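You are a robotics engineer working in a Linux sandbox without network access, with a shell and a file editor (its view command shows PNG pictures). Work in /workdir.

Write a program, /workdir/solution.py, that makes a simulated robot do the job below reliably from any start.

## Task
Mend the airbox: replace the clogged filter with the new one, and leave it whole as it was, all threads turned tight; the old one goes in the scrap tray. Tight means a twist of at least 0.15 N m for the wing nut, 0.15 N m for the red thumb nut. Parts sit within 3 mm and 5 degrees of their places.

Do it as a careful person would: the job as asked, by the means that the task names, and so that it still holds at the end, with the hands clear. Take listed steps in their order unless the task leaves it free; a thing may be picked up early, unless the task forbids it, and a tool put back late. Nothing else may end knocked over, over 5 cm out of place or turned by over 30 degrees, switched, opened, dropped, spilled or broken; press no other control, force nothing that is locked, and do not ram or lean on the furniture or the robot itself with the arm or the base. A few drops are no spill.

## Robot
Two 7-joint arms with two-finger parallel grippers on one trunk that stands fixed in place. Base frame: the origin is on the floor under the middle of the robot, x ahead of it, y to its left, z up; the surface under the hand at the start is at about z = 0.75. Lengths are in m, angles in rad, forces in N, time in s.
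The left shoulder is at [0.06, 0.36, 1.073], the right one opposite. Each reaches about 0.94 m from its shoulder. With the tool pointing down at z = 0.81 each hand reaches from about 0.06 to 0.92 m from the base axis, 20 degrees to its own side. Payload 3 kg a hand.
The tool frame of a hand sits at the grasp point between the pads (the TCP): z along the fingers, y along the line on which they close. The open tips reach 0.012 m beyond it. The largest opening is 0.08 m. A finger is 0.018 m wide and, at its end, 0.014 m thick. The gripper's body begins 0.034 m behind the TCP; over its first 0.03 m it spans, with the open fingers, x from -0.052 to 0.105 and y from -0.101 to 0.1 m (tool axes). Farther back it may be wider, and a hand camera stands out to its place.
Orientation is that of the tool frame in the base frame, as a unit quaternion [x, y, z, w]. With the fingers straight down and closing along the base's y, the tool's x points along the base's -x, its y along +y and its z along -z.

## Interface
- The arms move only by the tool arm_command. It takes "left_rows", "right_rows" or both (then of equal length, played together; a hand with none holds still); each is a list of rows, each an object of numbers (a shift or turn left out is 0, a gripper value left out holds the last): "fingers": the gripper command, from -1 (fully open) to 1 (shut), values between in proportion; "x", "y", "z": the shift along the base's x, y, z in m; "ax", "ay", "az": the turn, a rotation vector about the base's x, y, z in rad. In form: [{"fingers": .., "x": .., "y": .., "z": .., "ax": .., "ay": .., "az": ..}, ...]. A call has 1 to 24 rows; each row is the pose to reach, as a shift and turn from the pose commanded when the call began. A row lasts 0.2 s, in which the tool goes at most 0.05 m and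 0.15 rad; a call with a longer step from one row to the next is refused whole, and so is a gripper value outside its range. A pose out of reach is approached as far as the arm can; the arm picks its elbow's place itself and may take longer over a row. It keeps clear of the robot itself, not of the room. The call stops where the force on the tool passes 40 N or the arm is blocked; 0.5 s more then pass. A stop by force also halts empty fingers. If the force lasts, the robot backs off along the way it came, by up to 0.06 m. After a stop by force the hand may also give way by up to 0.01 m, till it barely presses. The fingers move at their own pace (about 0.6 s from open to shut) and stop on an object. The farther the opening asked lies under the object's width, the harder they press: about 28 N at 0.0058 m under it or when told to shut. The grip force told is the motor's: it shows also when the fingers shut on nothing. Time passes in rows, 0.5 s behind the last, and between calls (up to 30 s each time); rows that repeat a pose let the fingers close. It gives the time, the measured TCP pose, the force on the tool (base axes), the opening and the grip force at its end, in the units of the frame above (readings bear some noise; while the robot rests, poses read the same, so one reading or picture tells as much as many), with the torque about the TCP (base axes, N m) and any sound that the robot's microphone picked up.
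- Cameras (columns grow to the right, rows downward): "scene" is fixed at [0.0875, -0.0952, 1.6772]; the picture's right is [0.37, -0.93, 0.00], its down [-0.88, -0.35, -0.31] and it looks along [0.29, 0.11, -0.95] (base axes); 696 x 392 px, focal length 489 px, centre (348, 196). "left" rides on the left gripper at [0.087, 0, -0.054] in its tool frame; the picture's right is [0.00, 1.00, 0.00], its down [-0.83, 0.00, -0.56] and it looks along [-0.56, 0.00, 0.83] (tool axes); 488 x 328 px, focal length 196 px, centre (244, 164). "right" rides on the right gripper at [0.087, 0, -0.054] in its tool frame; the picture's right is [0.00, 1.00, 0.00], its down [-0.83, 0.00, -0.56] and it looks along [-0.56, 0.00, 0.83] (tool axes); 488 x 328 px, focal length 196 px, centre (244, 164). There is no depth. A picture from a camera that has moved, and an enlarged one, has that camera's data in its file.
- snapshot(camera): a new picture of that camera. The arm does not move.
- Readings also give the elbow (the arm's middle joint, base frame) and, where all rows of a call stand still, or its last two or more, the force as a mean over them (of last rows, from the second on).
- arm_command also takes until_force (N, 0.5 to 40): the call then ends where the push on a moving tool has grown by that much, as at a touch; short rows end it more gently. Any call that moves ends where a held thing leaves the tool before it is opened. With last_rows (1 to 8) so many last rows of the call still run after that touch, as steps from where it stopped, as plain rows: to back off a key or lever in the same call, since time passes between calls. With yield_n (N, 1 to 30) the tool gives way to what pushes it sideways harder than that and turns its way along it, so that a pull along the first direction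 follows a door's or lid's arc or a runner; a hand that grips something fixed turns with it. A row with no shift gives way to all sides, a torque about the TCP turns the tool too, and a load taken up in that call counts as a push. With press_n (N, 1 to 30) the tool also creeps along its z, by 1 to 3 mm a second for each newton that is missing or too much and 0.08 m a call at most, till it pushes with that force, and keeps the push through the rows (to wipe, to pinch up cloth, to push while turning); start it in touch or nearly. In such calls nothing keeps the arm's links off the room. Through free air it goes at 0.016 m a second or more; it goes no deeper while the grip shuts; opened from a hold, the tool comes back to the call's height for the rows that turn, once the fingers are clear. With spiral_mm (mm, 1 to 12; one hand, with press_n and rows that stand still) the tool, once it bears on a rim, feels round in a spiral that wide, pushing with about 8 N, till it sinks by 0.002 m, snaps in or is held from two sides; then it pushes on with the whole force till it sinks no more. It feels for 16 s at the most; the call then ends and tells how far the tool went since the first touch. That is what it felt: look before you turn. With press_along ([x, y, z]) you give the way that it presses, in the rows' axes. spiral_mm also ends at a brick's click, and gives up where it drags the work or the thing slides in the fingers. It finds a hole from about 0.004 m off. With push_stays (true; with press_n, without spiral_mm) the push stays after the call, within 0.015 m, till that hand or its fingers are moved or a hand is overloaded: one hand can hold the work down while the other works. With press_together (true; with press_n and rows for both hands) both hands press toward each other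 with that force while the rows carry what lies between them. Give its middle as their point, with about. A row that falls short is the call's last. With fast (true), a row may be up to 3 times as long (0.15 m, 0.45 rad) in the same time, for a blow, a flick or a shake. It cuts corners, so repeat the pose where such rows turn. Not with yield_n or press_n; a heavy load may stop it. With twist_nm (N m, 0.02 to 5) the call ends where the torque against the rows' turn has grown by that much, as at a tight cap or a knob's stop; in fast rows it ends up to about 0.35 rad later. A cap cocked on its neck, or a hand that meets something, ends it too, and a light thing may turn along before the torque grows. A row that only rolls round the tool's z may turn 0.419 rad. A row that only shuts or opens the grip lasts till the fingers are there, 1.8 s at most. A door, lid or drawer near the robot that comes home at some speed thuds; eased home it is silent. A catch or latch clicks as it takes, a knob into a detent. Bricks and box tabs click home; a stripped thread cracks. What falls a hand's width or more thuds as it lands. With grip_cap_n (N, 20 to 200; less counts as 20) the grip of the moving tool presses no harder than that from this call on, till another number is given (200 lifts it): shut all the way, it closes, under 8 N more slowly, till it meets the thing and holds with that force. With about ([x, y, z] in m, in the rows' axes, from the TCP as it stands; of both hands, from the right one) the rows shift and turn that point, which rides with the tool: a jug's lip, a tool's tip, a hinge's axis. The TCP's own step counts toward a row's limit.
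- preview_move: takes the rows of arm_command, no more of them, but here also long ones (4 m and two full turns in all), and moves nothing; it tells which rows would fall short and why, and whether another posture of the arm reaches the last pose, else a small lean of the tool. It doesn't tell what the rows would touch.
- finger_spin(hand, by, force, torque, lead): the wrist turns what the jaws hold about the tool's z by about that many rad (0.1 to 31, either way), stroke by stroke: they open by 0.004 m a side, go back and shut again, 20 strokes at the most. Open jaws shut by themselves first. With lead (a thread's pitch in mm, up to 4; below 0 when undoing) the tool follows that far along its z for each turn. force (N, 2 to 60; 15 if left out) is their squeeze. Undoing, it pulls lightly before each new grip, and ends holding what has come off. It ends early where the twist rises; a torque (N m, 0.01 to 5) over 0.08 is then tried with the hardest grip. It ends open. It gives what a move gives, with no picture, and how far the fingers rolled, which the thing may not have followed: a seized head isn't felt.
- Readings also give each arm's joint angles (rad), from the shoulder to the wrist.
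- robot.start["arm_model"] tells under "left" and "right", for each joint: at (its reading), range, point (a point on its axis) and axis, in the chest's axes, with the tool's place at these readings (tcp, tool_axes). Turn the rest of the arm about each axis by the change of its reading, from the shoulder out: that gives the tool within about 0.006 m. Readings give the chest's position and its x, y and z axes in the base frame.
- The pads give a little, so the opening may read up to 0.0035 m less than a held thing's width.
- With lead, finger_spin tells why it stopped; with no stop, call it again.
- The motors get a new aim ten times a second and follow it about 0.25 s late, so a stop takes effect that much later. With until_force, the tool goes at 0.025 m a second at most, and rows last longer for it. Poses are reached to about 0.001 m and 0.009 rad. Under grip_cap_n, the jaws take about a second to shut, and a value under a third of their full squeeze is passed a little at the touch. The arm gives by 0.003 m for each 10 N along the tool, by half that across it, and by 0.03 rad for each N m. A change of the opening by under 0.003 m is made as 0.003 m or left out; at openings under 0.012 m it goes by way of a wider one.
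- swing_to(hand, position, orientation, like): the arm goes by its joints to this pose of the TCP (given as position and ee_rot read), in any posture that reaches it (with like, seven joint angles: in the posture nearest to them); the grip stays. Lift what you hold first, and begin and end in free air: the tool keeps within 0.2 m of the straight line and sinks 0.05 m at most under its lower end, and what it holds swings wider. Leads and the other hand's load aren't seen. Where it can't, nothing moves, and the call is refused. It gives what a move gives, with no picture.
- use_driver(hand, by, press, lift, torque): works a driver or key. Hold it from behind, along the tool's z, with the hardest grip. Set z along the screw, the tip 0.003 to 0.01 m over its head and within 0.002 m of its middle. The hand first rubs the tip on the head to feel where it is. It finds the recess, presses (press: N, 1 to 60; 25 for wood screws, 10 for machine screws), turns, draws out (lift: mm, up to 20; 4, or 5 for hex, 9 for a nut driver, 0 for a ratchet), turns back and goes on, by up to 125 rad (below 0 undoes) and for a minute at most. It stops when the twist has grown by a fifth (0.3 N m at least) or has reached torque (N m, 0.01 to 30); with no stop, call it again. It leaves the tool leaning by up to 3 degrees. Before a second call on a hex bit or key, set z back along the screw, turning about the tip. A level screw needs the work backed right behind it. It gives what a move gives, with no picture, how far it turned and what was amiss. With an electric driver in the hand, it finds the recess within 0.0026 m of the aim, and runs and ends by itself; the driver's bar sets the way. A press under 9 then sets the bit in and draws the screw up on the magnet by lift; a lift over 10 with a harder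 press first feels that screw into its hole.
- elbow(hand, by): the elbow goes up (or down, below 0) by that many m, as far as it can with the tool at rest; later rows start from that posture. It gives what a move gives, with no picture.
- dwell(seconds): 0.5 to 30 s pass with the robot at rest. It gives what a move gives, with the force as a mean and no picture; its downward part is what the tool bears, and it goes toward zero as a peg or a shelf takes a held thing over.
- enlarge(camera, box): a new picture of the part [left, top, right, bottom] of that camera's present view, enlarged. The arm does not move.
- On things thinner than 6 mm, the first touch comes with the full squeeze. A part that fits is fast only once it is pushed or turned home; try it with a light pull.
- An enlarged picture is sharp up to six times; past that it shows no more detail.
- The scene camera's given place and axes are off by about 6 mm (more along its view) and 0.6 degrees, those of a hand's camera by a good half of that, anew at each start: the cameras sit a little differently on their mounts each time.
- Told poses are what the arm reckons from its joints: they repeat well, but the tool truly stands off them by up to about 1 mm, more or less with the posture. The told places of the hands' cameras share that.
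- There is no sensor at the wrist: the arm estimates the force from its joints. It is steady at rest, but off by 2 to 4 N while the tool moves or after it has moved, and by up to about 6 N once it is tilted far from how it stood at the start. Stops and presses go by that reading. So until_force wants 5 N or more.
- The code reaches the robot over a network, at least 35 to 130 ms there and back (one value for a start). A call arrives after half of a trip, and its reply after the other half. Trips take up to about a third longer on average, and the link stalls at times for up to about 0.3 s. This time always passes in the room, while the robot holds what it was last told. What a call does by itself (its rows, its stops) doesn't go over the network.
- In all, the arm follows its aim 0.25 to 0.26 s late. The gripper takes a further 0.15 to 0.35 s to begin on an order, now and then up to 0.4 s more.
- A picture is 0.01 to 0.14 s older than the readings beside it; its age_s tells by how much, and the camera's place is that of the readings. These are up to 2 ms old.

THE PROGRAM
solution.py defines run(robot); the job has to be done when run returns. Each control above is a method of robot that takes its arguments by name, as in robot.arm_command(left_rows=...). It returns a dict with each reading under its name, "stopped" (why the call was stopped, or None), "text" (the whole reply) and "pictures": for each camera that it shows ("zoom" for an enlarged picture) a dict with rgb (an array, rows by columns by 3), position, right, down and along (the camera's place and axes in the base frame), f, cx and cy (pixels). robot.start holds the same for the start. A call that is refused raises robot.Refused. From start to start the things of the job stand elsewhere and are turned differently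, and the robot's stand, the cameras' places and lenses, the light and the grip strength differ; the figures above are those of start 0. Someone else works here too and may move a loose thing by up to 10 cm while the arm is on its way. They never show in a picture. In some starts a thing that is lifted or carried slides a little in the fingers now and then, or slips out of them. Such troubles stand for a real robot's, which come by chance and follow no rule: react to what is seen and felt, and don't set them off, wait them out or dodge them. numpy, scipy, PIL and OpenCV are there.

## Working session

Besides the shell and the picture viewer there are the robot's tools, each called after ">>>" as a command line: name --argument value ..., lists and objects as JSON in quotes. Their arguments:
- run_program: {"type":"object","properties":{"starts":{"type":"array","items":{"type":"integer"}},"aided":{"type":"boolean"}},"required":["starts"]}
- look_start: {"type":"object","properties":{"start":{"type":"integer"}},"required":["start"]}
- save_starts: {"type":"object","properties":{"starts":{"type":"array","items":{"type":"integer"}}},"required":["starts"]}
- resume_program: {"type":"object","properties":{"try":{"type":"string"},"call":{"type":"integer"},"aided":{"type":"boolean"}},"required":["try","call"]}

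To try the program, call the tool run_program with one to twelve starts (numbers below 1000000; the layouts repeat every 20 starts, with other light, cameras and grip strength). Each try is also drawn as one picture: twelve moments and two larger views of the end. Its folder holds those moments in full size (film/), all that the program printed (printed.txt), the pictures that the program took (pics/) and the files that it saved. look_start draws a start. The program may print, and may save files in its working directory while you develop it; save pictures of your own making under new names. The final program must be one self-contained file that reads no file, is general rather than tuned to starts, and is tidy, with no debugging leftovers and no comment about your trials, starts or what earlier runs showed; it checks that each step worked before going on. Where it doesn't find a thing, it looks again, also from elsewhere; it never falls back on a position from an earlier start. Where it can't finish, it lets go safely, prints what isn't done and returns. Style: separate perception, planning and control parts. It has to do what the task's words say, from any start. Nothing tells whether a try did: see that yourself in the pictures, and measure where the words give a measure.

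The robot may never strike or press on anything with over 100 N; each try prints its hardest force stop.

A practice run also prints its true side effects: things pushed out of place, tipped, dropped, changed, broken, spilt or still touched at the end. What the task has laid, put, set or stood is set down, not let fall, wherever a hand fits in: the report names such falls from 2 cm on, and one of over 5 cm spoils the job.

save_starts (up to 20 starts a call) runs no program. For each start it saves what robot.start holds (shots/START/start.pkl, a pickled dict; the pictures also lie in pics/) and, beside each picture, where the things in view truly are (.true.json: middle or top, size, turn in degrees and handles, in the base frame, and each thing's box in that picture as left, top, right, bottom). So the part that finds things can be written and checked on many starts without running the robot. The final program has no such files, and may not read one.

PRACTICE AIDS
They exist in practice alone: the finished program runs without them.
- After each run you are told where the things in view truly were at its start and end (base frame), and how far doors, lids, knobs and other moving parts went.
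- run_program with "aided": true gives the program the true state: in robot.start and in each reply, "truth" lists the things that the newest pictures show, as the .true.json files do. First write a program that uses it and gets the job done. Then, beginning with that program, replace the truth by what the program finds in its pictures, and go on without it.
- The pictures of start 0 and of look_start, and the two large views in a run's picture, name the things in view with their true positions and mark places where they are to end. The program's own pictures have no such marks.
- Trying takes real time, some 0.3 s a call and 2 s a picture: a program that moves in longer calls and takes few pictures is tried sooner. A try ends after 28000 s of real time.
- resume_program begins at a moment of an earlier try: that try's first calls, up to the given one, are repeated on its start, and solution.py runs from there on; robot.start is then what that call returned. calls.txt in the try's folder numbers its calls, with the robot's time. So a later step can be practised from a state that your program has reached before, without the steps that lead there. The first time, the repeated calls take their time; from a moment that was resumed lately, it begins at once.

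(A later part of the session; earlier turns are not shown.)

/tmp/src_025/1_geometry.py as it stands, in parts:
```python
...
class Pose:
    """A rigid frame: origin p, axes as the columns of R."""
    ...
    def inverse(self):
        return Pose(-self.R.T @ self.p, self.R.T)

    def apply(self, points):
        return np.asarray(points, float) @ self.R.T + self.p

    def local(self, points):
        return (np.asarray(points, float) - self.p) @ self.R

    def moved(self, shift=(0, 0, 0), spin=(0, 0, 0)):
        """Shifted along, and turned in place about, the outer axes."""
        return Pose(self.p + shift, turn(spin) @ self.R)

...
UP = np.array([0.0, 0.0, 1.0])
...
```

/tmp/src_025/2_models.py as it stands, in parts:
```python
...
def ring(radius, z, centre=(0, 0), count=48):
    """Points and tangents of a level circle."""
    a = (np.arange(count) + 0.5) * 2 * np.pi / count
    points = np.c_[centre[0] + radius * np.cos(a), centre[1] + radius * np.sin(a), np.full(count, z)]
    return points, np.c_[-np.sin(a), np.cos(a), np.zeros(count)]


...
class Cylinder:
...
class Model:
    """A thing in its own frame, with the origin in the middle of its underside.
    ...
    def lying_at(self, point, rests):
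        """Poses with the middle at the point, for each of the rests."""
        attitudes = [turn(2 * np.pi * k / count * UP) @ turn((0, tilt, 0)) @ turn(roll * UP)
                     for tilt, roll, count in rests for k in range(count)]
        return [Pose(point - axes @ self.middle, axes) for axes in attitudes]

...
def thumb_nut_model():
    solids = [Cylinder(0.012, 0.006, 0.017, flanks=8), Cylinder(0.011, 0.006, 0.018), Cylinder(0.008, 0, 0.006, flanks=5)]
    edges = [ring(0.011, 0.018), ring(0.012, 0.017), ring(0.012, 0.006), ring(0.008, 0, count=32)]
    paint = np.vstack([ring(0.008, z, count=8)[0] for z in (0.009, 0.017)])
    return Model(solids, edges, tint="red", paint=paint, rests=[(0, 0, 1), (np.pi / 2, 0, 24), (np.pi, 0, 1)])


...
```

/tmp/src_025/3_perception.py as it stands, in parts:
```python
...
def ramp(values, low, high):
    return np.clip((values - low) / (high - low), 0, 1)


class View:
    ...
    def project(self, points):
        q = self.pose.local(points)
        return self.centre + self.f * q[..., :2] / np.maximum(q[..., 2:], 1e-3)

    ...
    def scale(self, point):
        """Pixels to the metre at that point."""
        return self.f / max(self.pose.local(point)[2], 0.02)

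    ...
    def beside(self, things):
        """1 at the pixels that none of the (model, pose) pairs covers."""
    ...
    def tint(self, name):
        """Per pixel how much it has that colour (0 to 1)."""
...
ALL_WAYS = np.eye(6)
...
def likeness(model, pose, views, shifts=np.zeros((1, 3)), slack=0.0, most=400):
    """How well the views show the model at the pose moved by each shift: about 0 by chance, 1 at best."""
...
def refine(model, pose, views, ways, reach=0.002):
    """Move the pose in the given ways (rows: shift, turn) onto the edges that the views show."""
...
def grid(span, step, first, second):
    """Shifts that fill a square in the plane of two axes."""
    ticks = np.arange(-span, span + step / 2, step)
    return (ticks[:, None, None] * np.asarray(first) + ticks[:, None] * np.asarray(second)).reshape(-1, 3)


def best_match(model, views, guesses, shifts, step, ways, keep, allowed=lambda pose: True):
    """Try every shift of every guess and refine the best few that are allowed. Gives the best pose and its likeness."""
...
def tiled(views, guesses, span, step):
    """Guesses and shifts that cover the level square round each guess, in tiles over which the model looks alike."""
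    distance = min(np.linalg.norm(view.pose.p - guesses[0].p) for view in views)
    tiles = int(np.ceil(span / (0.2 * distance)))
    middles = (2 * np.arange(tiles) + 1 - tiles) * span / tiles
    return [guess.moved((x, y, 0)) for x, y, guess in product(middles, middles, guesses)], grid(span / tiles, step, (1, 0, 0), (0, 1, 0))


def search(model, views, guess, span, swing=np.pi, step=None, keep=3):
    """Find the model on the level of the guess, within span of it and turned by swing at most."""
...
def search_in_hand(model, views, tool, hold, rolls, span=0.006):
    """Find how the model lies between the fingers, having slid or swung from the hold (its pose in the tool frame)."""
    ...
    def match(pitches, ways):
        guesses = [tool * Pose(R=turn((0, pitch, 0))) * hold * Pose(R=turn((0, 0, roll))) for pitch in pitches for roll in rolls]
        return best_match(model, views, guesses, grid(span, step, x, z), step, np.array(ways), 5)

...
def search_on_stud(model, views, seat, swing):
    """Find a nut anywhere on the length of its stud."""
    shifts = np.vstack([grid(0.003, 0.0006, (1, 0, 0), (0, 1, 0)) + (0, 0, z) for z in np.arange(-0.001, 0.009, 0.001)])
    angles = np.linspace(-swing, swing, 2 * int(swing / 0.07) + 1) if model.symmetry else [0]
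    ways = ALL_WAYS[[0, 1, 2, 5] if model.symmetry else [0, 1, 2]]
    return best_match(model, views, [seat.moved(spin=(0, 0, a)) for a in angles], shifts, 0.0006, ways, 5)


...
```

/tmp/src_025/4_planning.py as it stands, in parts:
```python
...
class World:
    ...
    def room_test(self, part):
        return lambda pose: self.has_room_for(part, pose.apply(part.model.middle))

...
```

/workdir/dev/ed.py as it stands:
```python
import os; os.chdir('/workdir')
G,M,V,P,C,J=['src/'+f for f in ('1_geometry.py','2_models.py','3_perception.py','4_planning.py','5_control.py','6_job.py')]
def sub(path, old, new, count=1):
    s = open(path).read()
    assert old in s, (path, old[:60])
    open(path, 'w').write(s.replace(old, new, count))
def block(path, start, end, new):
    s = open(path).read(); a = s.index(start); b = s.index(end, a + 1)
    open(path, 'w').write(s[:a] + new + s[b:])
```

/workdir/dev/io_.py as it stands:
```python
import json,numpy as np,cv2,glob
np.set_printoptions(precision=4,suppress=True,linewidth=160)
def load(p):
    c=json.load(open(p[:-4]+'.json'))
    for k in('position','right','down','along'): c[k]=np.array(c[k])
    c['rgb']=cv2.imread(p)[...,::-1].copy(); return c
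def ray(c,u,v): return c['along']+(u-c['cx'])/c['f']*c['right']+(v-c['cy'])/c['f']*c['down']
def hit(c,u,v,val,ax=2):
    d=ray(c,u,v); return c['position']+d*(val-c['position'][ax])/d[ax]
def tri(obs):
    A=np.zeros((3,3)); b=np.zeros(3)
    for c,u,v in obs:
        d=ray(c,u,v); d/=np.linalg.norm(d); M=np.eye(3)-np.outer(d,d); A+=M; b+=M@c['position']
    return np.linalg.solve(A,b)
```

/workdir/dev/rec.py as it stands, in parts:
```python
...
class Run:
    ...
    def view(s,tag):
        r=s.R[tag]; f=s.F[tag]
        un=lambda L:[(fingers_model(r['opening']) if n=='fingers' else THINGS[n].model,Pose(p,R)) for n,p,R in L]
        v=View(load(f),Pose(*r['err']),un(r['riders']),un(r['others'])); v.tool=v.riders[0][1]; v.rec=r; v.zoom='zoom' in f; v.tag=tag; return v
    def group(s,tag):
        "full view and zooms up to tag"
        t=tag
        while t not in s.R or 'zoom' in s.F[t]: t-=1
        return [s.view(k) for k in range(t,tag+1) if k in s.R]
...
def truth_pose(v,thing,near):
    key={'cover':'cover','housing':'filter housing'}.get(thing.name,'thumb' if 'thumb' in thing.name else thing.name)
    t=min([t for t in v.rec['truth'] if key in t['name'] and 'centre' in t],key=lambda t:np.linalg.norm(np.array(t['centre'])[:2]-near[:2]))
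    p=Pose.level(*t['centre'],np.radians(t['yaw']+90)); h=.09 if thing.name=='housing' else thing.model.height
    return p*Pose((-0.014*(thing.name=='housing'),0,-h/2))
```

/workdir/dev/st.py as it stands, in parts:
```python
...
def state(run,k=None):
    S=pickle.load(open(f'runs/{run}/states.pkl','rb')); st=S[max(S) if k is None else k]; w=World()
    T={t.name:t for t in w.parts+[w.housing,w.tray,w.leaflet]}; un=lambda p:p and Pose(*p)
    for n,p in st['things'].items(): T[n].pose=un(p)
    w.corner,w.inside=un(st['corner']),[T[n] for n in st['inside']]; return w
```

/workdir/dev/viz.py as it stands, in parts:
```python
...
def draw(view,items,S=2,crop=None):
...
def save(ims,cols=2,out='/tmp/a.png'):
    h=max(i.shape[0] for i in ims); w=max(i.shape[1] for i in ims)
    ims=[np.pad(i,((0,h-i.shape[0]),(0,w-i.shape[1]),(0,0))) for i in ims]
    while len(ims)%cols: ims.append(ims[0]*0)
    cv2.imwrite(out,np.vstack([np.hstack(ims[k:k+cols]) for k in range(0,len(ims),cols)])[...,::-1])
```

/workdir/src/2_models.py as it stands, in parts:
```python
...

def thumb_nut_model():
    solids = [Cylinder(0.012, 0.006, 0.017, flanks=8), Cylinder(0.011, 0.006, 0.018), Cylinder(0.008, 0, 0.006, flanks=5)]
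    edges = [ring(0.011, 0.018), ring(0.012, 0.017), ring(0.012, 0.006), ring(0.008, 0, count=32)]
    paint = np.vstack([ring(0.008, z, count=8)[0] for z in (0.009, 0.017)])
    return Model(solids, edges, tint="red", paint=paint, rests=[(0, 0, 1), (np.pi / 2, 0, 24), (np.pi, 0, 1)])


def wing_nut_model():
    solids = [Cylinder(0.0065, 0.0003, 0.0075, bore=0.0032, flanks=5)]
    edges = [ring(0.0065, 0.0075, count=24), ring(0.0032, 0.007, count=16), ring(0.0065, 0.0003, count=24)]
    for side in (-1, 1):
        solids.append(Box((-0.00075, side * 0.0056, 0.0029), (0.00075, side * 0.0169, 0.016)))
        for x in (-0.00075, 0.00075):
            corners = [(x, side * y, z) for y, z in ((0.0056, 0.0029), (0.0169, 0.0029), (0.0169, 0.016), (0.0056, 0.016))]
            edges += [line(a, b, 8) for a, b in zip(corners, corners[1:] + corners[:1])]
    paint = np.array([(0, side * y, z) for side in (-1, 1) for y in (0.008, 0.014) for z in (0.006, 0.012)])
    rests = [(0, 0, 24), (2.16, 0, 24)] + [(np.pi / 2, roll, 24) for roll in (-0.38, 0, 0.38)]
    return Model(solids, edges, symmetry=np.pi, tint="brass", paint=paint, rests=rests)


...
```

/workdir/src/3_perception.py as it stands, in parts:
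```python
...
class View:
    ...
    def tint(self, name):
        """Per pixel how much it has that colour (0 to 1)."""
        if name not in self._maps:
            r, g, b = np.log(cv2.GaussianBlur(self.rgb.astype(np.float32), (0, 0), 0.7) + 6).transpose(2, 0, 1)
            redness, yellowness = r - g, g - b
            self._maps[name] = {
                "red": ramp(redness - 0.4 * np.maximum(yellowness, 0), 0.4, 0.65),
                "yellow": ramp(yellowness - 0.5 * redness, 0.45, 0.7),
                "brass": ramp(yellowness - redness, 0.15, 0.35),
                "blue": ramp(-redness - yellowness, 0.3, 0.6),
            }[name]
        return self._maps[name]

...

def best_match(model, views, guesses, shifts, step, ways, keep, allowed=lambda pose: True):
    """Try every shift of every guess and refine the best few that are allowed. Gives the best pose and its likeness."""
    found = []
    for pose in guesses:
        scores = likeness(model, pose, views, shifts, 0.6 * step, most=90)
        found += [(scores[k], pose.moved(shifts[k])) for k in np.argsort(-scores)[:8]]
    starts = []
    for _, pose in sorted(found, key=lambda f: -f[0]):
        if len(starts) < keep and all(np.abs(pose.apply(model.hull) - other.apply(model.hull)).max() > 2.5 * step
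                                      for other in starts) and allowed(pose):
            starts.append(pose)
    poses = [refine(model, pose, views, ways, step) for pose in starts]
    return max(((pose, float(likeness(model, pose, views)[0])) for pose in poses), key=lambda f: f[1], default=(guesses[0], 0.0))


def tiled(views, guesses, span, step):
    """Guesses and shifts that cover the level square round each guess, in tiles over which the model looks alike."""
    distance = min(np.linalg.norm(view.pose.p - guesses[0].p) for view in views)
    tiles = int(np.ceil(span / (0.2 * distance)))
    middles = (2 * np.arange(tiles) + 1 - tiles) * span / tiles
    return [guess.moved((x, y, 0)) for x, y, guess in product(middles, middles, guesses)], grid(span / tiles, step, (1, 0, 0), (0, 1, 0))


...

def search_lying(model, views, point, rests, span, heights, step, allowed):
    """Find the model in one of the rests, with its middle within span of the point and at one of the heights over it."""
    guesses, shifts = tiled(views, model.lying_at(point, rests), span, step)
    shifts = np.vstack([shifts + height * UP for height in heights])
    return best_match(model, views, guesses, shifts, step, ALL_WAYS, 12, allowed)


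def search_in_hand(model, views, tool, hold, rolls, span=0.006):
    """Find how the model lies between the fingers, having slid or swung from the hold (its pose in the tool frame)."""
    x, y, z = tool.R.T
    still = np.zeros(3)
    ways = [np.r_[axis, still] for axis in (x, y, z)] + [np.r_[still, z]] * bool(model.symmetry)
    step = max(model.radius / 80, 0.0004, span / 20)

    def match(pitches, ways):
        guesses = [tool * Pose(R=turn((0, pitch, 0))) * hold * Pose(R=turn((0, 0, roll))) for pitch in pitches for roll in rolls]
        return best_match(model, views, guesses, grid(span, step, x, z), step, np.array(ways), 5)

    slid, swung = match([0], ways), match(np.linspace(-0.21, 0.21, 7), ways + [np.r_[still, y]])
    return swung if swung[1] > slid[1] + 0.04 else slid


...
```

```bash
cd /workdir; cut -c1-110 runs/026_start0/printed.txt; grep -n "STOP" runs/026_start0/log.txt | cut -c1-220; python3 - <<'EOF'
import pickle
s=pickle.load(open('shots/0/start.pkl','rb'))
print([j['range'] for j in s['arm_model']['right']['joints']] if 'joints' in s['arm_model']['right'] else s['arm_model']['right'])
EOF
```

```text
a [ 0.08 -0.26  0.05  2.37  0.05  1.33  0.11] [ 0.45 -0.3   1.05] -0.01 None
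mTrue [ 0.36  0.21  0.35  1.98 -0.42  0.93 -1.56] [ 0.55 -0.    1.02] 2.5 None
mTrue [ 0.31 -0.6   0.44  2.82  0.69  0.91  1.45] [ 0.3 -0.1  1. ] -1.2 None
mTrue [ 0.04 -0.9  -0.72  2.84 -0.94  1.13 -1.54] [ 0.3  -0.6   1.02] 1.5 None
mFalse [ 0.93 -0.02 -0.18  2.29 -0.37  0.77 -1.74] [ 0.47 -0.01  1.02] 2.75 None
  E [ 0.93 -0.02 -0.18  2.28 -0.38  0.78 -1.74] [ 0.47 -0.02  1.02] 2.75 ([0.116, -0.3099, 1.3908], 22.0, 't: 
mFalse [ 0.92  0.03 -0.18  2.22 -0.38  0.79 -1.71] [ 0.5  -0.01  1.02] 2.7 None
  e [ 0.92  0.04 -0.18  2.21 -0.38  0.8  -1.71] [ 0.5  -0.01  1.02] 2.7 ([0.128, -0.2959, 1.3859], 23.9, 't: 2
mTrue [ 0.75 -0.56 -0.01  2.85  0.39  0.78  1.67] [ 0.3 -0.1  1. ] -1.21 None
  e [ 0.75 -0.56 -0.02  2.85  0.39  0.78  1.67] [ 0.3 -0.1  1. ] -1.2 ([-0.0122, -0.428, 1.3839], 31.8, 't: 31
mFalse [ 0.41 -1.22 -0.94  2.8  -1.16  1.52 -1.3 ] [ 0.3  -0.59  1.02] 1.45 None
  e [-0.45 -0.72 -0.23  2.89 -0.55  0.89 -1.76] [ 0.3  -0.59  1.02] 1.45 ([-0.082, -0.3121, 1.363], 38.4, 't: 
mFalse [ 0.4   0.08  0.42  2.16 -0.42  0.82 -1.76] [0.48 0.03 1.02] 2.84 None
  e [ 0.4   0.08  0.42  2.16 -0.42  0.82 -1.76] [0.48 0.03 1.02] 2.84 ([0.1389, -0.291, 1.3821], 43.6, 't: 43.
  E [ 0.4   0.08  0.42  2.16 -0.42  0.82 -1.76] [0.48 0.03 1.02] 2.84 ([0.1389, -0.291, 1.3821], 44.4, 't: 44.
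  D [-0.54  0.45  1.45  2.11 -0.88  1.04 -1.47] [0.48 0.03 1.02] 2.84 ([0.2271, -0.3641, 1.3539], 46.5, 't: 46
  E [-0.31  0.18  1.15  2.14 -0.58  0.87 -1.66] [0.48 0.03 1.02] 2.85 ([0.1668, -0.3161, 1.3781], 47.7, 't: 47
cpu 0
6:  c6 t21 n20  p[0.4723, -0.0146, 1.0172] y2.75 F[-0.4, -2.6, 0.5] Mz0.26 w0.0799 g0.1 q-0.0,-0.2 STOP row 20 (left hand): force on tool passed its limit at 47 N ( 
8:  c8 t23 n3  p[0.4957, -0.0119, 1.0181] y2.70 F[0.2, -0.5, -0.5] Mz0.1 w0.0799 g0.1 q0.0,-0.2 STOP row 3 : force on tool passed its limit at 40 N (readings are 
13:  c13 t36 n20  p[0.2994, -0.592, 1.02] y1.45 F[1.1, 0.3, 0.1] Mz0.11 w0.0799 g0.0 q-1.2,-0.9 STOP row 20 : force on tool passed its limit at 40 N (readings ar 
{'at': [0.11013, -0.2714, 0.10455, 2.48936, 0.03543, 0.92276, 0.18884], 'range': [[-2.86234, 2.86234], [-1.72788, 1.72788], [-2.86234, 2.86234], [0.10472, 3.03687], [-2.86234, 2.86234], [-0.57596, 3.12414], [-3.64774, 2.07694]], 'point': [[0.06, -0.36, 0.0], [0.06, -0.36, 0.0], [-0.0242, -0.3693, 0.3044], [0.0534, -0.3521, 0.3264], [0.4024, -0.2821, 0.1603], [0.4024, -0.2821, 0.1603], [0.4888, -0.2655, 0.0533]], 'axis': [[0.0, 0.0, 1.0], [-0.1099, 0.9939, 0.0], [-0.2665, -0.0295, 0.9634], [-0.2093, 0.9775, -0.028], [0.7829, 0.1503, -0.6038], [-0.1884, 0.9821, 0.0002], [-0.0001, 0.0002, -1.0]], 'slides': [False, False, False, False, False, False, False], 'tcp': [0.4888, -0.2655, -0.0467], 'tool_axes': [[-1.0, -0.0007, 0.0001], [-0.0007, 1.0, 0.0002], [-0.0001, 0.0002, -1.0]]}
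```

```bash
cd /workdir; cat dev/bundle.py | head -45; cat dev/viz.py; grep -h "^examined" runs/025_start*/log.txt | cut -c1-190 | head -70 | awk '{print}' | cut -c1-170 | head -5; grep -c "^examined" runs/025_start*/log.txt | tr '\n' ' '
```

```text
import sys,glob; sys.path.insert(0,'/workdir/dev')
from io_ import *; from percept import *; from viz import *
MOUNT=Pose((0.0866,0,-0.0536),np.array([[0,1,0],[-0.8259,0,-0.5638],[-0.5638,0,0.8259]]).T)
def mk(p,err=None,w=0.08):
    v=View(load(p),err); v.tool=v.told*MOUNT.inverse(); v.blockers=[(fingers_model(w),v.tool)]; v.riders=list(v.blockers); return v
def bundle(views,scene,P,free,rounds=((0.002,0.0015,0.001),(0.0007,0.0005,0.0004,0.0003),(0.0003,0.0002,0.0002))):
    """scene(P,i,view)->[(model,pose)]; P has ex,ey,ez,rx,ry,rz,fs"""
    f0=[v.f for v in views]
    def setcam(P):
        e=Pose((P['ex'],P['ey'],P['ez']),turn((P['rx'],P['ry'],P['rz'])))
        for v,f in zip(views,f0): v.pose=v.told*e; v.f=f*(1+P.get('fs',0))
    def alle(m,p,v): return joined([m.edges]+[f for s in m.solids for f in s.flanks(p.local(v.pose.p))])
    for rs in rounds:
        setcam(P); masks=[]
        for i,v in enumerate(views):
            items=scene(P,i,v); mm=[]
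            for m,p in items:
                pts,_=alle(m,p,v); w=p.apply(pts); k=v.shows(w)&~m.hides(p,w,v.pose.p,-0.0003)
                for o,q in items+v.blockers:
                    if o is not m: k&=~o.hides(q,w,v.pose.p,0.0004 if (o,q) in v.blockers else -0.0002)
                mm.append(k)
            masks.append(mm)
        def place(x):
            Q=dict(P); 
            for n,d in zip(free,x): Q[n]+=d
            setcam(Q); out=[]
            for i,v in enumerate(views):
                for (m,p),k in zip(scene(Q,i,v),masks[i]):
                    pts,t=alle(m,p,v)
                    if len(k)==len(pts) and k.sum()>3: out.append((v,p.apply(pts[k]),t[k]@p.R.T))
            return out
        x=solve_edges(place,len(free),rs)
        for n,d in zip(free,x): P[n]+=d
    setcam(P); return P
def show(P,free): print(' '.join(f'{n}={P[n]*1000:.2f}' for n in free))
def drawall(v,items,S=1):
    keep=v.blockers; v.blockers=keep+items; im=draw(v,items,S); v.blockers=keep; return im
CAM=['ex','ey','ez','rx','ry','rz']
import cv2,numpy as np
def draw(view,items,S=2,crop=None):
    im=cv2.resize(view.rgb,None,fx=S,fy=S,interpolation=cv2.INTER_CUBIC)
    for model,pose in items:
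        pts,_=model.seen_edges(pose,view)
        for u,v in view.project(pose.apply(pts)):
            cv2.circle(im,(int(((u+.5)*S-.5)*16),int(((v+.5)*S-.5)*16)),14,(0,255,0),-1,cv2.LINE_AA,4)
    if crop is not None:
        im=im[crop[1]*S:crop[3]*S,crop[0]*S:crop[2]*S]
    return im
def save(ims,cols=2,out='/tmp/a.png'):
    h=max(i.shape[0] for i in ims); w=max(i.shape[1] for i in ims)
    ims=[np.pad(i,((0,h-i.shape[0]),(0,w-i.shape[1]),(0,0))) for i in ims]
    while len(ims)%cols: ims.append(ims[0]*0)
    cv2.imwrite(out,np.vstack([np.hstack(ims[k:k+cols]) for k in range(0,len(ims),cols)])[...,::-1])
examined c152 cover at[0.3592, -0.2782, 0.7316] yaw158.7 err[-81.29  49.97 -51.44] tyaw-29.0 tilt28 0.5080 [0.3015, -0.2569, 0.7552] 0.2874
examined c163 cover at[0.4274, -0.3231, 0.782] yaw-29.1 err[ 0.78 -0.73 -0.78] tyaw-29.0 tilt28 0.4785 [0.4437, -0.3138, 0.7708] 0.6223
examined c188 cover at[0.3995, -0.4251, 0.75] yaw135.4 err[ 0.51 -0.08  0.  ] tyaw-45.0 tilt0 0.0000 [0.3991, -0.4254, 0.766] 0.6716
examined c265 end plate at[0.4618, 0.0963, 0.75] yaw-133.3 err[ 1.8  -0.67  0.5 ] tyaw-4.0 tilt0 0.0000 [0.4619, 0.0951, 0.7551] 0.8132
examined c496 right thumb nut at[0.52, -0.3182, 0.7612] yaw-29.0 err[ 0.81 -0.51  1.26] tyaw-13.0 tilt83 1.4556 [0.53, -0.3235, 0.759] 0.7134
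runs/025_start40/log.txt:7 runs/025_start41/log.txt:5 runs/025_start42/log.txt:6 runs/025_start43/log.txt:7 runs/025_start44/log.txt:5 runs/025_start45/log.txt:4 runs/025_start46/log.txt:16 runs/025_start47/log.txt:4 runs/025_start48/log.txt:6 runs/025_start49/log.txt:16 runs/025_start50/log.txt:14 runs/025_start51/log.txt:9 
```

```bash
cd /workdir; cat dev/percept.py; python3 - <<'EOF'
import sys; sys.path.insert(0,'dev')
from ed import *
sub(V,'"red": ramp(redness - 0.4 * np.maximum(yellowness, 0), 0.4, 0.65)','"red": ramp(redness - 0.4 * np.maximum(yellowness, 0), 0.22, 0.42)')
sub(V,'"brass": ramp(yellowness - redness, 0.15, 0.35)','"brass": ramp(yellowness - redness, 0.18, 0.38)')
block(M,'def thumb_nut_model','def wing_nut_model','''def thumb_nut_model():
    solids = [Cylinder(0.012, 0.006, 0.017, flanks=8), Cylinder(0.0105, 0.006, 0.018), Cylinder(0.008, 0, 0.006, flanks=5)]
    edges = [ring(0.0105, 0.018), ring(0.012, 0.017), ring(0.012, 0.006), ring(0.008, 0, count=32)]
    paint = np.vstack([ring(0.008, z, count=8)[0] for z in (0.009, 0.017)])
    rests = [(0, 0, 1), (np.pi / 2, 0, 24), (1.08, 0, 24), (np.pi, 0, 1)]
    return Model(solids, edges, tint="red", paint=paint, rests=rests)


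''')
EOF
cat > dev/t24.py <<'EOF'
# single-view errors for thumb nuts (sight / rise / hold) with alternative models
from rec import *; import sys
np.set_printoptions(precision=1, suppress=True, linewidth=200)
def tn(top,body):
    solids = [Cylinder(body, 0.006, 0.017, flanks=8), Cylinder(top, 0.006, 0.018), Cylinder(0.008, 0, 0.006, flanks=5)]
    edges = [ring(top, 0.018), ring(body, 0.017), ring(body, 0.006), ring(0.008, 0, count=32)]
    return Model(solids, edges, tint="red", paint=np.vstack([ring(0.008, z, count=8)[0] for z in (0.009, 0.017)]))
Ms={k:tn(*k) for k in [(.011,.012),(.0105,.012),(.0105,.0115),(.0105,.0123)]}
res={k:[] for k in Ms}
for d in sorted(glob.glob('runs/025_start*')):
    r=Run(d)
    for l in r.log:
        m=re.match(r'rise c(\d+) (.*?thumb nut) at(\[.*?\])',l)
        if not m: continue
        vs=r.group(int(m[1])); th=THINGS[m[2]]; t=truth_pose(vs[0],th,np.array(eval(m[3])))
        for v in vs: v.blockers=[b for b in v.blockers if b[0] is not th.model]
        for k,mod in Ms.items():
            p,s=search_on_stud(mod,vs,Pose((*t.p[:2],.824)),0); res[k].append(np.r_[(p.p-t.p)*1000,s])
for k,a in res.items():
    a=np.array(a); print(k,len(a),'mean',a.mean(0),'sd',a.std(0),'maxz',np.abs(a[:,2]).max().round(1),'score',a[:,3].min().round(2),np.median(a[:,3]).round(2))
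EOF
cd /workdir; time python3 dev/t24.py
```

```text
import glob as _g
for _f in sorted(_g.glob('/workdir/src/[1234]_*.py')): exec(compile(open(_f).read(),_f,'exec'))
(0.011, 0.012) 32 mean [-0.3  0.   0.3  0.8] sd [1.2 0.6 1.1 0. ] maxz 4.5 score 0.74 0.78
(0.0105, 0.012) 32 mean [-2.1  0.2  2.5  0.7] sd [1.1 0.9 1.1 0. ] maxz 5.4 score 0.69 0.74
(0.0105, 0.0115) 32 mean [-3.8  0.3  4.1  0.8] sd [0.6 1.  0.3 0. ] maxz 4.8 score 0.73 0.77
(0.0105, 0.0123) 32 mean [-2.   0.2  2.4  0.7] sd [1.3 0.8 1.4 0. ] maxz 5.6 score 0.71 0.74
real	0m23.765s
user	0m23.101s
sys	0m0.171s
```

```bash
cd /workdir; python3 - <<'EOF'
import sys; sys.path.insert(0,'dev')
from ed import *
sub(M,'Cylinder(0.0105, 0.006, 0.018)','Cylinder(0.011, 0.006, 0.018)'); sub(M,'ring(0.0105, 0.018)','ring(0.011, 0.018)')
EOF
cat > dev/t24.py <<'EOF'
from rec import *; import sys
np.set_printoptions(precision=1, suppress=True, linewidth=200)
ims=[]
for d in sorted(glob.glob('runs/025_start*')):
    r=Run(d)
    for l in r.log:
        m=re.match(r'rise c(\d+) (.*?thumb nut) at(\[.*?\])',l)
        if not m: continue
        vs=r.group(int(m[1])); th=THINGS[m[2]]; t=truth_pose(vs[0],th,np.array(eval(m[3])))
        p,s=search_on_stud(th.model,vs,Pose((*t.p[:2],.824)),0)
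        if abs(p.p[2]-t.p[2])>.0012:
            print(d,m[1],(p.p-t.p)*1000,round(s,2),likeness(th.model,refine(th.model,t,vs,ALL_WAYS[:3],0.0005),vs)*100)
            if len(ims)<4: ims+=[draw(vs[1],[(th.model,p)],1),draw(vs[1],[(th.model,t)],1)]
save(ims,2)
EOF
python3 dev/t24.py
```

```text
runs/025_start41 636 [-4.3  1.8  4.5] 0.77 [73.8]
runs/025_start41 832 [-4.3  1.2  4.3] 0.77 [76.3]
```

View /tmp/a.png

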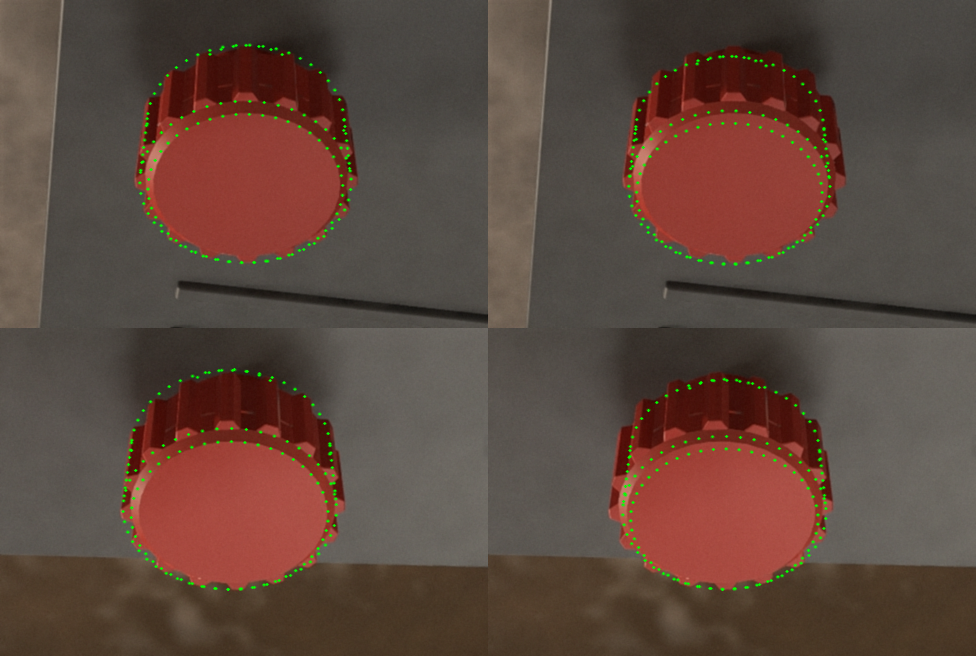

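```bash
cd /workdir; cat > dev/t24.py <<'EOF'
from rec import *; import sys
np.set_printoptions(precision=1, suppress=True, linewidth=200)
def tn(top,body,rib,both):
    solids = [Cylinder(rib, 0.006, 0.016, flanks=8), Cylinder(body, 0.006, 0.017), Cylinder(top, 0.006, 0.018), Cylinder(0.008, 0, 0.006, flanks=5)]
    edges = [ring(top, 0.018), ring(body, 0.017), ring(rib, 0.006), ring(0.008, 0, count=32)]+[ring(rib,0.016)]*both
    return Model(solids, edges, tint="red", paint=np.vstack([ring(0.008, z, count=8)[0] for z in (0.009, 0.017)]))
Ms={k:tn(*k) for k in [(.0105,.0115,.0125,0),(.0105,.0115,.0125,1),(.0107,.0117,.0125,0),(.0107,.0117,.0122,0),(.0105,.0115,.0122,0)]}
Ms['old']=thumb_nut_model()
res={(w,k):[] for w in ('rise','hold') for k in Ms}
for d in sorted(glob.glob('runs/025_start*')):
    r=Run(d)
    for l in r.log:
        m=re.match(r'(rise|hold) c(\d+) (.*?thumb nut) at(\[.*?\])',l)
        if not m or 'tilt0' not in l: continue
        vs=r.group(int(m[2])); th=THINGS[m[3]]; t=truth_pose(vs[0],th,np.array(eval(m[4])))
        hold=[p for mm,p in vs[0].riders if mm is th.model]
        for v in vs: v.blockers=[b for b in v.blockers if b[0] is not th.model]; v.riders=[b for b in v.riders if b[0] is not th.model]
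        for k,mod in Ms.items():
            if m[1]=='rise': p,s=search_on_stud(mod,vs,Pose((*t.p[:2],.824)),0)
            else: p,s=search_in_hand(mod,vs,vs[0].tool,vs[0].tool.inverse()*hold[0],[0])
            res[m[1],k].append(np.r_[(p.p-t.p)*1000,s])
for k,a in res.items():
    a=np.array(a); print(k,len(a),'mean',a.mean(0)[:3],'sd',a.std(0)[:3],'max',np.abs(a[:,:3]).max(0),'score',a[:,3].min().round(2),np.median(a[:,3]).round(2))
EOF
time python3 dev/t24.py
```

```text
('rise', (0.0105, 0.0115, 0.0125, 0)) 32 mean [-3.3  0.1  3.7] sd [1.6 0.9 1.2] max [4.8 2.1 5.1] score 0.7 0.77
('rise', (0.0105, 0.0115, 0.0125, 1)) 32 mean [-0.8 -0.1  1.7] sd [1.9 0.6 1.7] max [4.5 1.4 5. ] score 0.69 0.74
('rise', (0.0107, 0.0117, 0.0125, 0)) 32 mean [-2.6  0.1  2.9] sd [1.2 0.9 1.2] max [4.6 1.9 5.3] score 0.71 0.77
('rise', (0.0107, 0.0117, 0.0122, 0)) 32 mean [-2.4  0.2  2.5] sd [0.9 0.8 0.8] max [4.8 1.8 5. ] score 0.72 0.77
('rise', (0.0105, 0.0115, 0.0122, 0)) 32 mean [-3.1  0.3  3.6] sd [1.7 1.  1.4] max [6.  2.7 6.9] score 0.72 0.75
('rise', 'old') 32 mean [-0.3  0.   0.3] sd [1.2 0.6 1.1] max [4.3 1.8 4.5] score 0.74 0.78
('hold', (0.0105, 0.0115, 0.0125, 0)) 25 mean [-1.6 -1.2  1.6] sd [2.4 2.  1.2] max [5.8 5.3 3. ] score 0.69 0.74
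('hold', (0.0105, 0.0115, 0.0125, 1)) 25 mean [ 0.8 -0.4  0.2] sd [2.4 2.1 1.5] max [5.8 4.7 2.6] score 0.65 0.7
('hold', (0.0107, 0.0117, 0.0125, 0)) 25 mean [-1.1 -0.8  1.1] sd [1.5 1.3 0.7] max [4.2 3.6 2.1] score 0.68 0.75
('hold', (0.0107, 0.0117, 0.0122, 0)) 25 mean [-0.7 -0.6  0.8] sd [1.6 1.7 0.9] max [4.  5.  2.5] score 0.7 0.75
('hold', (0.0105, 0.0115, 0.0122, 0)) 25 mean [-1.2 -1.   1.4] sd [2.3 2.1 1.2] max [5.8 5.2 3. ] score 0.68 0.74
('hold', 'old') 25 mean [-0.  -0.  -0.2] sd [0.6 0.5 0.4] max [1.8 1.  1.1] score 0.69 0.76
real	1m52.451s
user	1m51.709s
sys	0m0.186s
```

```bash
cd /workdir; python3 - <<'EOF'
import sys; sys.path.insert(0,'dev')
from ed import *
block(V,'def best_match','def tiled','''def best_match(model, views, guesses, shifts, step, ways, keep, handicap=lambda pose: 0.0):
    """Try every shift of every guess and refine the best few; a handicap of 1 rules a pose out. Gives the best pose and its score."""
    found = []
    for pose in guesses:
        scores = likeness(model, pose, views, shifts, 0.6 * step, most=90)
        found += [(scores[k], pose.moved(shifts[k])) for k in np.argsort(-scores)[:8]]
    starts = []
    for _, pose in sorted(found, key=lambda f: -f[0]):
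        if len(starts) < keep and all(np.abs(pose.apply(model.hull) - other.apply(model.hull)).max() > 2.5 * step
                                      for other in starts) and handicap(pose) < 1:
            starts.append(pose)
    poses = [refine(model, pose, views, ways, step) for pose in starts]
    return max(((pose, float(likeness(model, pose, views)[0]) - handicap(pose)) for pose in poses),
               key=lambda f: f[1], default=(guesses[0], 0.0))


''')
block(V,'def search_lying','def search_in_hand','''def spill(model, pose, view):
    """How much of the band round the model's outline has its colour too, where nothing else accounts for that."""
    corners = np.clip(view.project(pose.apply(model.hull)), -1e4, 1e4).astype(np.int32)
    outside = cv2.fillConvexPoly(np.ones(view.rgb.shape[:2], np.uint8), cv2.convexHull(corners), 0)
    distance = cv2.distanceTransform(outside, cv2.DIST_L2, 3) / view.scale(pose.p)
    band = (distance > 0.0015) & (distance < 0.005) & (view.beside([b for b in view.blockers if b[0].tint and b[0] is not model]) > 0)
    return float((view.tint(model.tint) * band).sum() / (band.sum() + 1))


def search_lying(model, views, point, rests, span, heights, step, allowed):
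    """Find the model in one of the rests, with its middle within span of the point and at one of the heights over it."""
    def handicap(pose):
        if not allowed(pose):
            return 1.0
        return 0.5 * np.mean([spill(model, pose, view) for view in views]) if model.tint else 0.0

    guesses, shifts = tiled(views, model.lying_at(point, rests), span, step)
    shifts = np.vstack([shifts + height * UP for height in heights])
    return best_match(model, views, guesses, shifts, step, ALL_WAYS, 12, handicap)


''')
sub(V,'''        return best_match(model, views, guesses, grid(span, step, x, z), step, np.array(ways), 5)''',
'''        return best_match(model, views, guesses, grid(span, step, x, z), step, np.array(ways), 5, crosswise)''')
sub(V,'''    def match(pitches, ways):''','''    def crosswise(pose):
        return 0.09 * min(abs(tool.local(pose.p)[0] - hold.p[0]) / span, 1)

    def match(pitches, ways):''')
EOF
cat > dev/t25.py <<'EOF'
# re-run examine on recorded views
from rec import *; from st import state; import sys,time
np.set_printoptions(precision=0, suppress=True, linewidth=200)
def world_of(d,v):
    w=state(d.split('/')[1]); T={t.name:t for t in w.parts+[w.housing,w.tray,w.leaflet]}
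    for t in T.values(): t.pose=None; t.model=THINGS[t.name].model
    for n,p,R in v.rec['others']: T[n].pose=Pose(p,R)
    return w,T
if __name__=='__main__':
  for d in [d for a in sys.argv[2:] for d in sorted(glob.glob('runs/'+a))]:
    r=Run(d); out=[]
    for l in r.log:
        m=re.match(r'examined c(\d+) (.*?) at(\[.*?\]).*(\[[^\[]*\]) ([-\d.]+)$',l)
        if not m or not re.search(sys.argv[1],m[2]): continue
        tags=[t for t in sorted(r.R) if t<=int(m[1]) and 'zoom' in r.F[t]][-2:]; vs=[r.view(t) for t in tags]; w,T=world_of(d,vs[-1]); part=T[m[2]]; model=part.model; point=np.array(eval(m[4]))
        span=0.012+0.3*model.radius; t0=time.time()
        pose,score=search_lying(model,vs,point,model.rests,span,np.arange(-0.6,0.61,0.15)*span,max(0.0015,model.radius/30),w.room_test(part))
        key='thumb' if 'thumb' in part.name else part.name; c=[t for t in vs[-1].rec['truth'] if key in t['name'] and 'centre' in t]
        t=min(c,key=lambda t:np.linalg.norm(np.array(t['centre'])-point),default=None)
        out.append(f"{m[2][:7]}c{m[1]} {float(m[5]):.2f}>{score:.2f}"+(f"(sp{np.mean([spill(model,pose,v) for v in vs]):.2f})" if model.tint else '')+(f" e{np.linalg.norm(pose.apply(model.middle)-t['centre'])*1e3:.0f} d{np.linalg.norm(point-t['centre'])*1e3:.0f} t{np.degrees(pose.tilt):.0f}/{t['tilt']}" if t else ''))
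    print(d[-2:],' | '.join(out),flush=True)
EOF
(python3 dev/t25.py nut '025_start4[0-5]' > /tmp/o1 &  python3 dev/t25.py nut '025_start4[6-9]' '025_start5*' > /tmp/o2; wait); cat /tmp/o1 /tmp/o2
```

```text
40 right tc496 0.71>0.73(sp0.00) e1 d4 t84/83 | right tc519 0.66>0.70(sp0.00) e2 d6 t62/62 | right tc551 0.58>0.59(sp0.09) e7 d20 t59/62
41 right tc456 0.78>0.76(sp0.01) e0 d2 t1/0 | right tc485 0.54>0.57(sp0.03) e9 d33 t58/0 | right tc500 0.55>0.46(sp0.16) e20 d40 t89/0 | right tc522 0.54>0.54(sp0.03) e16 d36 t57/0 | right tc534 0.77>0.77(sp0.00) e1 d17 t4/0
42 wing nuc320 0.72>0.72(sp0.00) e1 d1 t2/0 | wing nuc347 0.68>0.67(sp0.00) e1 d1 t0/0 | wing nuc410 0.40>0.40(sp0.00) e8 d27 t3/0 | wing nuc422 0.55>0.43(sp0.18) e73 d61 t121/0 | wing nuc428 0.51>0.39(sp0.17) e70 d74 t81/0 | wing nuc439 0.55>0.44(sp0.20) e70 d59 t121/0
43 right tc93 0.71>0.72(sp0.02) e3 d1 t5/0 | left thc119 0.76>0.74(sp0.03) e2 d1 t4/0 | wing nuc277 0.81>0.80(sp0.00) e1 d2 t1/0
44 right tc80 0.80>0.80(sp0.00) e1 d1 t2/0 | wing nuc377 0.23>0.16(sp0.06) e224 d201 t122/0 | wing nuc384 0.76>0.74(sp0.00) e1 d2 t0/0
45 
46 
47 right tc85 0.73>0.74(sp0.04) e1 d1 t7/0 | right tc112 0.79>0.78(sp0.01) e1 d0 t1/0 | left thc163 0.79>0.80(sp0.00) e0 d1 t1/0
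48 right tc84 0.70>0.80(sp0.02) e1 d1 t6/0 | right tc114 0.75>0.74(sp0.01) e1 d7 t3/0 | left thc133 0.76>0.81(sp0.00) e1 d1 t1/0
49 right tc83 0.79>0.79(sp0.00) e0 d2 t0/0
50 right tc88 0.77>0.77(sp0.02) e2 d2 t7/0
51 
```

```bash
cd /workdir; for f in runs/0*/log.txt; do awk -v f=$(dirname $f | cut -d/ -f2) '/^INJECT/{inj=1} /^(SLIPPED|slipped|SLIP)/{ if(!inj) print f, substr($0,1,150); inj=0}' $f; done; ls runs | wc -l; ls runs | cut -d_ -f1 | uniq -c | awk '$1>2{printf "%s:%s ", $2,$1}'; grep -l "^STALE\|MOVED" runs/0*/log.txt | wc -l;  grep -h "^STALE\|MOVED" runs/02[345]*/log.txt | cut -c1-130
```

```text
014_start4 SLIPPED c126 cover T([0.517, 0.004, 0.836], -101.0, 0) H([0.531, 0.001], -101.0)
015_start4 SLIPPED c376 cover [ 0.51 -0.41  0.88] T([0.51, -0.407, 0.766], -30.0, 0) H([0.53, 0.002], -89.0)
017_start18 SLIPPED c135 cover [ 0.45 -0.    0.87] T([0.448, -0.004, 0.836], -93.0, 0) H([0.463, -0.005], -93.0)
023_start23 SLIPPED c84 right thumb nut [ 0.44 -0.26  0.81] T([0.436, -0.231, 0.761], -19.0, 83) H([0.368, 0.045], -92.0)
023_start31 SLIPPED c300 end plate [ 0.46 -0.15  0.88] T([0.487, -0.207, 0.761], -112.0, 5) H([0.483, 0.052], -87.0)
023_start33 SLIPPED c566 left thumb nut [ 0.66 -0.33  0.87] T([0.665, -0.331, 0.759], -74.0, 0) H([0.512, -0.165], -97.0)
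023_start36 SLIPPED c452 right thumb nut [ 0.48 -0.12  0.88] T([0.46, -0.179, 0.759], -5.0, 0) H([0.49, -0.044], -87.0)
025_start44 SLIPPED c211 end plate [0.52 0.   0.87] T([0.518, 0.001, 0.819], -92.0, 0) H([0.532, 0.0], -95.0)
025_start51 SLIPPED c227 end plate [ 0.45 -0.16  0.82] T([0.452, -0.166, 0.777], -79.0, 24) H([0.481, 0.052], -82.0)
98
009:4 011:10 012:4 013:4 014:12 015:12 016:3 017:10 023:12 025:12 23
STALE c88 right thumb nut [ 0.44 -0.26] -> [0.436, -0.231, 0.761] -19.0 83
STALE c303 end plate [ 0.46 -0.15] -> [0.487, -0.207, 0.761] -112.0 5
STALE c342 wing nut [ 0.41 -0.47] -> [0.451, -0.54, 0.758] 135.0 0
STALE c281 end plate [0.66 0.08] -> [0.723, 0.094, 0.757] -119.0 0
STALE c453 right thumb nut [ 0.48 -0.13] -> [0.46, -0.179, 0.759] -5.0 0
STALE c633 right thumb nut [ 0.46 -0.26] -> [0.379, -0.236, 0.833] -105.0 0
STALE c633 cover [ 0.46 -0.18] -> [0.42, -0.166, 0.836] -121.0 0
STALE c633 new filter [ 0.46 -0.18] -> [0.42, -0.167, 0.783] -43.0 0
STALE c633 housing [ 0.46 -0.18] -> [0.432, -0.174, 0.795] -121.0 0
   MOVED 633 air filter housing [0.47, -0.179, 0.795] -93.0 [0.432, -0.174, 0.795] -121.0
STALE c641 right thumb nut [ 0.46 -0.26] -> [0.324, -0.181, 0.833] -133.0 0
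STALE c641 cover [ 0.46 -0.18] -> [0.393, -0.139, 0.836] -149.0 0
STALE c641 new filter [ 0.46 -0.18] -> [0.393, -0.14, 0.783] -71.0 0
STALE c641 housing [ 0.46 -0.18] -> [0.4, -0.152, 0.795] -149.0 0
   MOVED 641 air filter housing [0.432, -0.174, 0.795] -121.0 [0.4, -0.152, 0.795] -149.0
STALE c174 right thumb nut [ 0.5  -0.31] -> [0.527, -0.322, 0.761] -103.0 83
STALE c628 housing [ 0.37 -0.06] -> [0.399, -0.076, 0.795] -115.0 0
STALE c757 right thumb nut [ 0.35 -0.14] -> [0.263, -0.039, 0.833] 154.0 0
STALE c757 cover [ 0.39 -0.07] -> [0.339, -0.016, 0.836] -163.0 0
STALE c757 new filter [ 0.39 -0.07] -> [0.34, -0.015, 0.783] -113.0 0
STALE c757 scrap tray [0.41 0.19] -> [0.566, 0.248, 0.765] -66.0 0
STALE c757 housing [ 0.39 -0.07] -> [0.343, -0.029, 0.795] -163.0 0
   MOVED 757 air filter housing [0.387, -0.071, 0.795] -121.0 [0.343, -0.029, 0.795] -163.0
   MOVED 757 airbox leaflet [0.656, 0.054, 0.883] -86.0 [0.716, 0.041, 0.883] -100.0
   MOVED 757 scrap tray [0.413, 0.193, 0.765] -81.0 [0.566, 0.248, 0.765] -66.0
STALE c765 new filter [ 0.39 -0.07] -> [0.338, -0.016, 0.783] -113.0 0
STALE c771 right thumb nut [ 0.35 -0.14] -> [0.259, -0.028, 0.833] 149.0 0
STALE c771 cover [ 0.39 -0.07] -> [0.337, -0.01, 0.836] -167.0 0
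STALE c771 housing [ 0.39 -0.07] -> [0.34, -0.024, 0.795] -167.0 0
STALE c773 right thumb nut [ 0.35 -0.14] -> [0.256, -0.016, 0.833] 145.0 0
STALE c773 new filter [ 0.39 -0.07] -> [0.335, -0.004, 0.783] -122.0 0
STALE c775 right thumb nut [ 0.35 -0.14] -> [0.414, 0.007, 0.833] 137.0 0
STALE c775 cover [ 0.39 -0.07] -> [0.334, 0.001, 0.836] -176.0 0
STALE c775 housing [ 0.39 -0.07] -> [0.335, -0.013, 0.795] -176.0 0
STALE c777 cover [ 0.39 -0.07] -> [0.334, 0.008, 0.836] 179.0 0
STALE c777 new filter [ 0.39 -0.07] -> [0.335, 0.008, 0.783] -131.0 0
STALE c777 housing [ 0.39 -0.07] -> [0.334, -0.006, 0.795] 179.0 0
STALE c784 clogged filter [0.41 0.19] -> [0.555, 0.239, 0.783] -73.0 0
STALE c802 new filter [ 0.39 -0.07] -> [0.334, 0.008, 0.783] -131.0 0
STALE c808 housing [ 0.39 -0.07] -> [0.332, -0.001, 0.795] 177.0 0
STALE c814 cover [ 0.39 -0.07] -> [0.332, 0.016, 0.836] 174.0 0
STALE c814 new filter [ 0.39 -0.07] -> [0.332, 0.016, 0.783] -137.0 0
STALE c816 housing [ 0.39 -0.07] -> [0.331, 0.008, 0.795] 169.0 0
STALE c818 cover [ 0.39 -0.07] -> [0.335, 0.027, 0.836] 165.0 0
STALE c818 new filter [ 0.39 -0.07] -> [0.335, 0.027, 0.783] -145.0 0
STALE c820 housing [ 0.39 -0.07] -> [0.332, 0.019, 0.795] 162.0 0
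STALE c822 cover [ 0.39 -0.07] -> [0.338, 0.037, 0.836] 157.0 0
STALE c822 new filter [ 0.39 -0.07] -> [0.338, 0.038, 0.783] -153.0 0
STALE c824 housing [ 0.39 -0.07] -> [0.334, 0.031, 0.795] 153.0 0
STALE c392 wing nut [ 0.44 -0.11] -> [0.45, -0.084, 0.823] -2.0 0
STALE c535 housing [ 0.47 -0.11] -> [0.503, -0.118, 0.795] -101.0 0
STALE c353 new filter [0.47 0.02] -> [0.481, 0.039, 0.788] -150.0 6
```

```bash
cd /workdir; cat dev/tw.py; for s in 44 47 43; do python3 dev/tw.py 025_start$s 22; done | cut -c1-330
```

```text
import sys,re
L=open(f'runs/{sys.argv[1]}/log.txt').read().splitlines(); o=[]
for l in L:
    if l.startswith('step'):
        m=re.match(r'step c(\d+) (.*?) (-?\d+\.\d+) (-?\d+\.\d+) (-?\d+\.\d+) (-?\d+\.\d+) (\d+\.\d+)(.*)',l)
        t=re.search(r'T\(\[(.*?)\], ([-\d.]+), \d+\) H\(\[(.*?)\], ([-\d.]+)',m[8])
        o.append(f"{float(m[3]):.1f}:{float(m[4])*100:.0f}/{float(m[6]):.0f}/{float(m[7])*1e4%100:.0f}"+(f"[{float(t[2]):.0f},{float(t[4]):.0f}]" if t else ''))
    elif l.startswith('done'): print(l[:40],'|',' '.join(o[-int(sys.argv[2]):]),'\n'); o=[]
done c489 wing nut 0.3132 T([0.518, 0.00 | 2.2:-3/8/29 2.1:1/7/29 2.0:1/5/28 1.8:6/6/28 1.7:6/5/27 1.5:2/6/27 1.4:1/6/26 1.3:11/6/26[-95,-96] 1.2:14/6/26[-99,-96] 1.1:15/7/25[-101,-96] 1.1:9/6/23[-101,-96] 1.0:4/7/22 0.8:9/7/20[-101,-96] 0.8:13/7/18[-101,-96] 0.7:4/7/17 0.6:2/7/16 0.4:18/7/16[-118,-97] 0.3:21/8/16[-122,-97] 0.3:

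done c614 right thumb nut 0.2667 T([0.50 | 2.9:3/9/0 2.7:-6/8/0 2.6:8/9/0[-20,-97] 2.5:8/9/99 2.4:12/9/99[-32,-97] 2.3:7/8/98 2.2:1/9/98 2.0:2/9/98 1.9:4/9/97 1.8:8/8/97 1.6:7/8/97 1.5:7/8/97 1.3:4/8/97 1.2:15/8/97[-100,-97] 1.1:17/8/97[-104,-97] 1.1:16/9/96[-108,-97] 1.0:30/7/96[-111,-97] 99.0:16/5/5[-111,-97] 99.0:13/6/4[-111,

done c712 left thumb nut 0.2100 T([0.527 | 2.5:-2/7/7 2.4:12/7/7[-24,-98] 2.3:-0/7/6 2.2:-6/8/5 2.0:5/7/5 1.9:7/6/5 1.8:1/7/5 1.6:-0/6/4 1.5:-1/7/4 1.3:1/8/4 1.2:2/6/3 1.1:4/5/3 0.9:20/5/1[-104,-98] 0.8:24/5/1[-107,-98] 0.8:35/6/0[-110,-98] 99.0:22/3/99[-110,-98] 99.0:23/4/97[-110,-98] 99.0:17/3/96[-110,-98] 99.0:23/3/96[-110,-9

done c467 wing nut 0.2907 T([0.43, -0.01 | 2.3:1/6/32 2.2:-1/10/31 2.0:10/6/31[157,-70] 2.0:9/8/31[153,-70] 1.9:4/8/31 1.8:6/11/31 1.6:2/9/31 1.5:-1/8/30 1.3:8/7/30[117,-70] 1.3:12/7/30[113,-70] 1.2:20/7/30[109,-70] 1.1:9/7/30[105,-70] 1.1:12/6/29[105,-70] 1.0:-4/6/27 0.8:-4/7/25 0.7:5/7/23 0.6:9/7/23[95,-70] 0.5:12/6/23[92,-70]

done c586 right thumb nut 0.3002 T([0.45 | 3.1:-4/7/9 2.9:9/9/9[12,-70] 2.9:4/10/9 2.7:-1/10/9 2.6:-0/9/9 2.5:2/8/8 2.3:-4/8/8 2.2:-1/8/8 2.0:-7/7/8 1.9:6/7/8 1.8:-2/8/7 1.6:5/8/7 1.5:5/8/7 1.3:3/8/6 1.2:16/8/6[-88,-70] 1.1:17/8/6[-92,-70] 1.1:25/8/6[-96,-70] 1.0:24/9/5[-99,-70] 99.0:21/4/2[-99,-71] 99.0:29/4/1[-100,-71] 99.0:30

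done c689 left thumb nut 0.1866 T([0.404 | 2.5:4/9/6 2.3:5/8/6 2.2:-3/8/6 2.0:-1/6/6 1.9:8/6/5[-38,-71] 1.8:-2/7/5 1.7:3/8/5 1.5:-1/6/5 1.4:10/7/3[-66,-71] 1.3:12/6/3[-70,-71] 1.3:3/8/3 1.1:18/6/3[-81,-71] 1.1:25/7/2[-85,-71] 1.0:24/6/2[-89,-71] 0.9:31/7/1[-92,-71] 99.0:6/6/99[-92,-71] 99.0:26/7/98[-92,-71] 99.0:11/8/96[-92,-71]

done c517 wing nut 0.3027 T([0.355, 0.04 | 2.6:3/6/32 2.5:7/5/31 2.3:-3/6/31 2.2:5/6/31 2.0:-1/6/30 1.9:-0/7/30 1.8:8/7/30[-59,-89] 1.7:-7/4/30 1.5:-4/6/31 1.4:3/5/31 1.3:1/4/31 1.1:-1/7/30 1.0:9/6/28[-102,-89] 0.9:8/5/27 0.8:-4/5/25 0.6:2/4/24 0.5:17/6/23[-107,-89] 0.4:21/8/23[-111,-89] 0.3:21/8/23[-114,-89] 0.3:33/8/23[-118,-8
```

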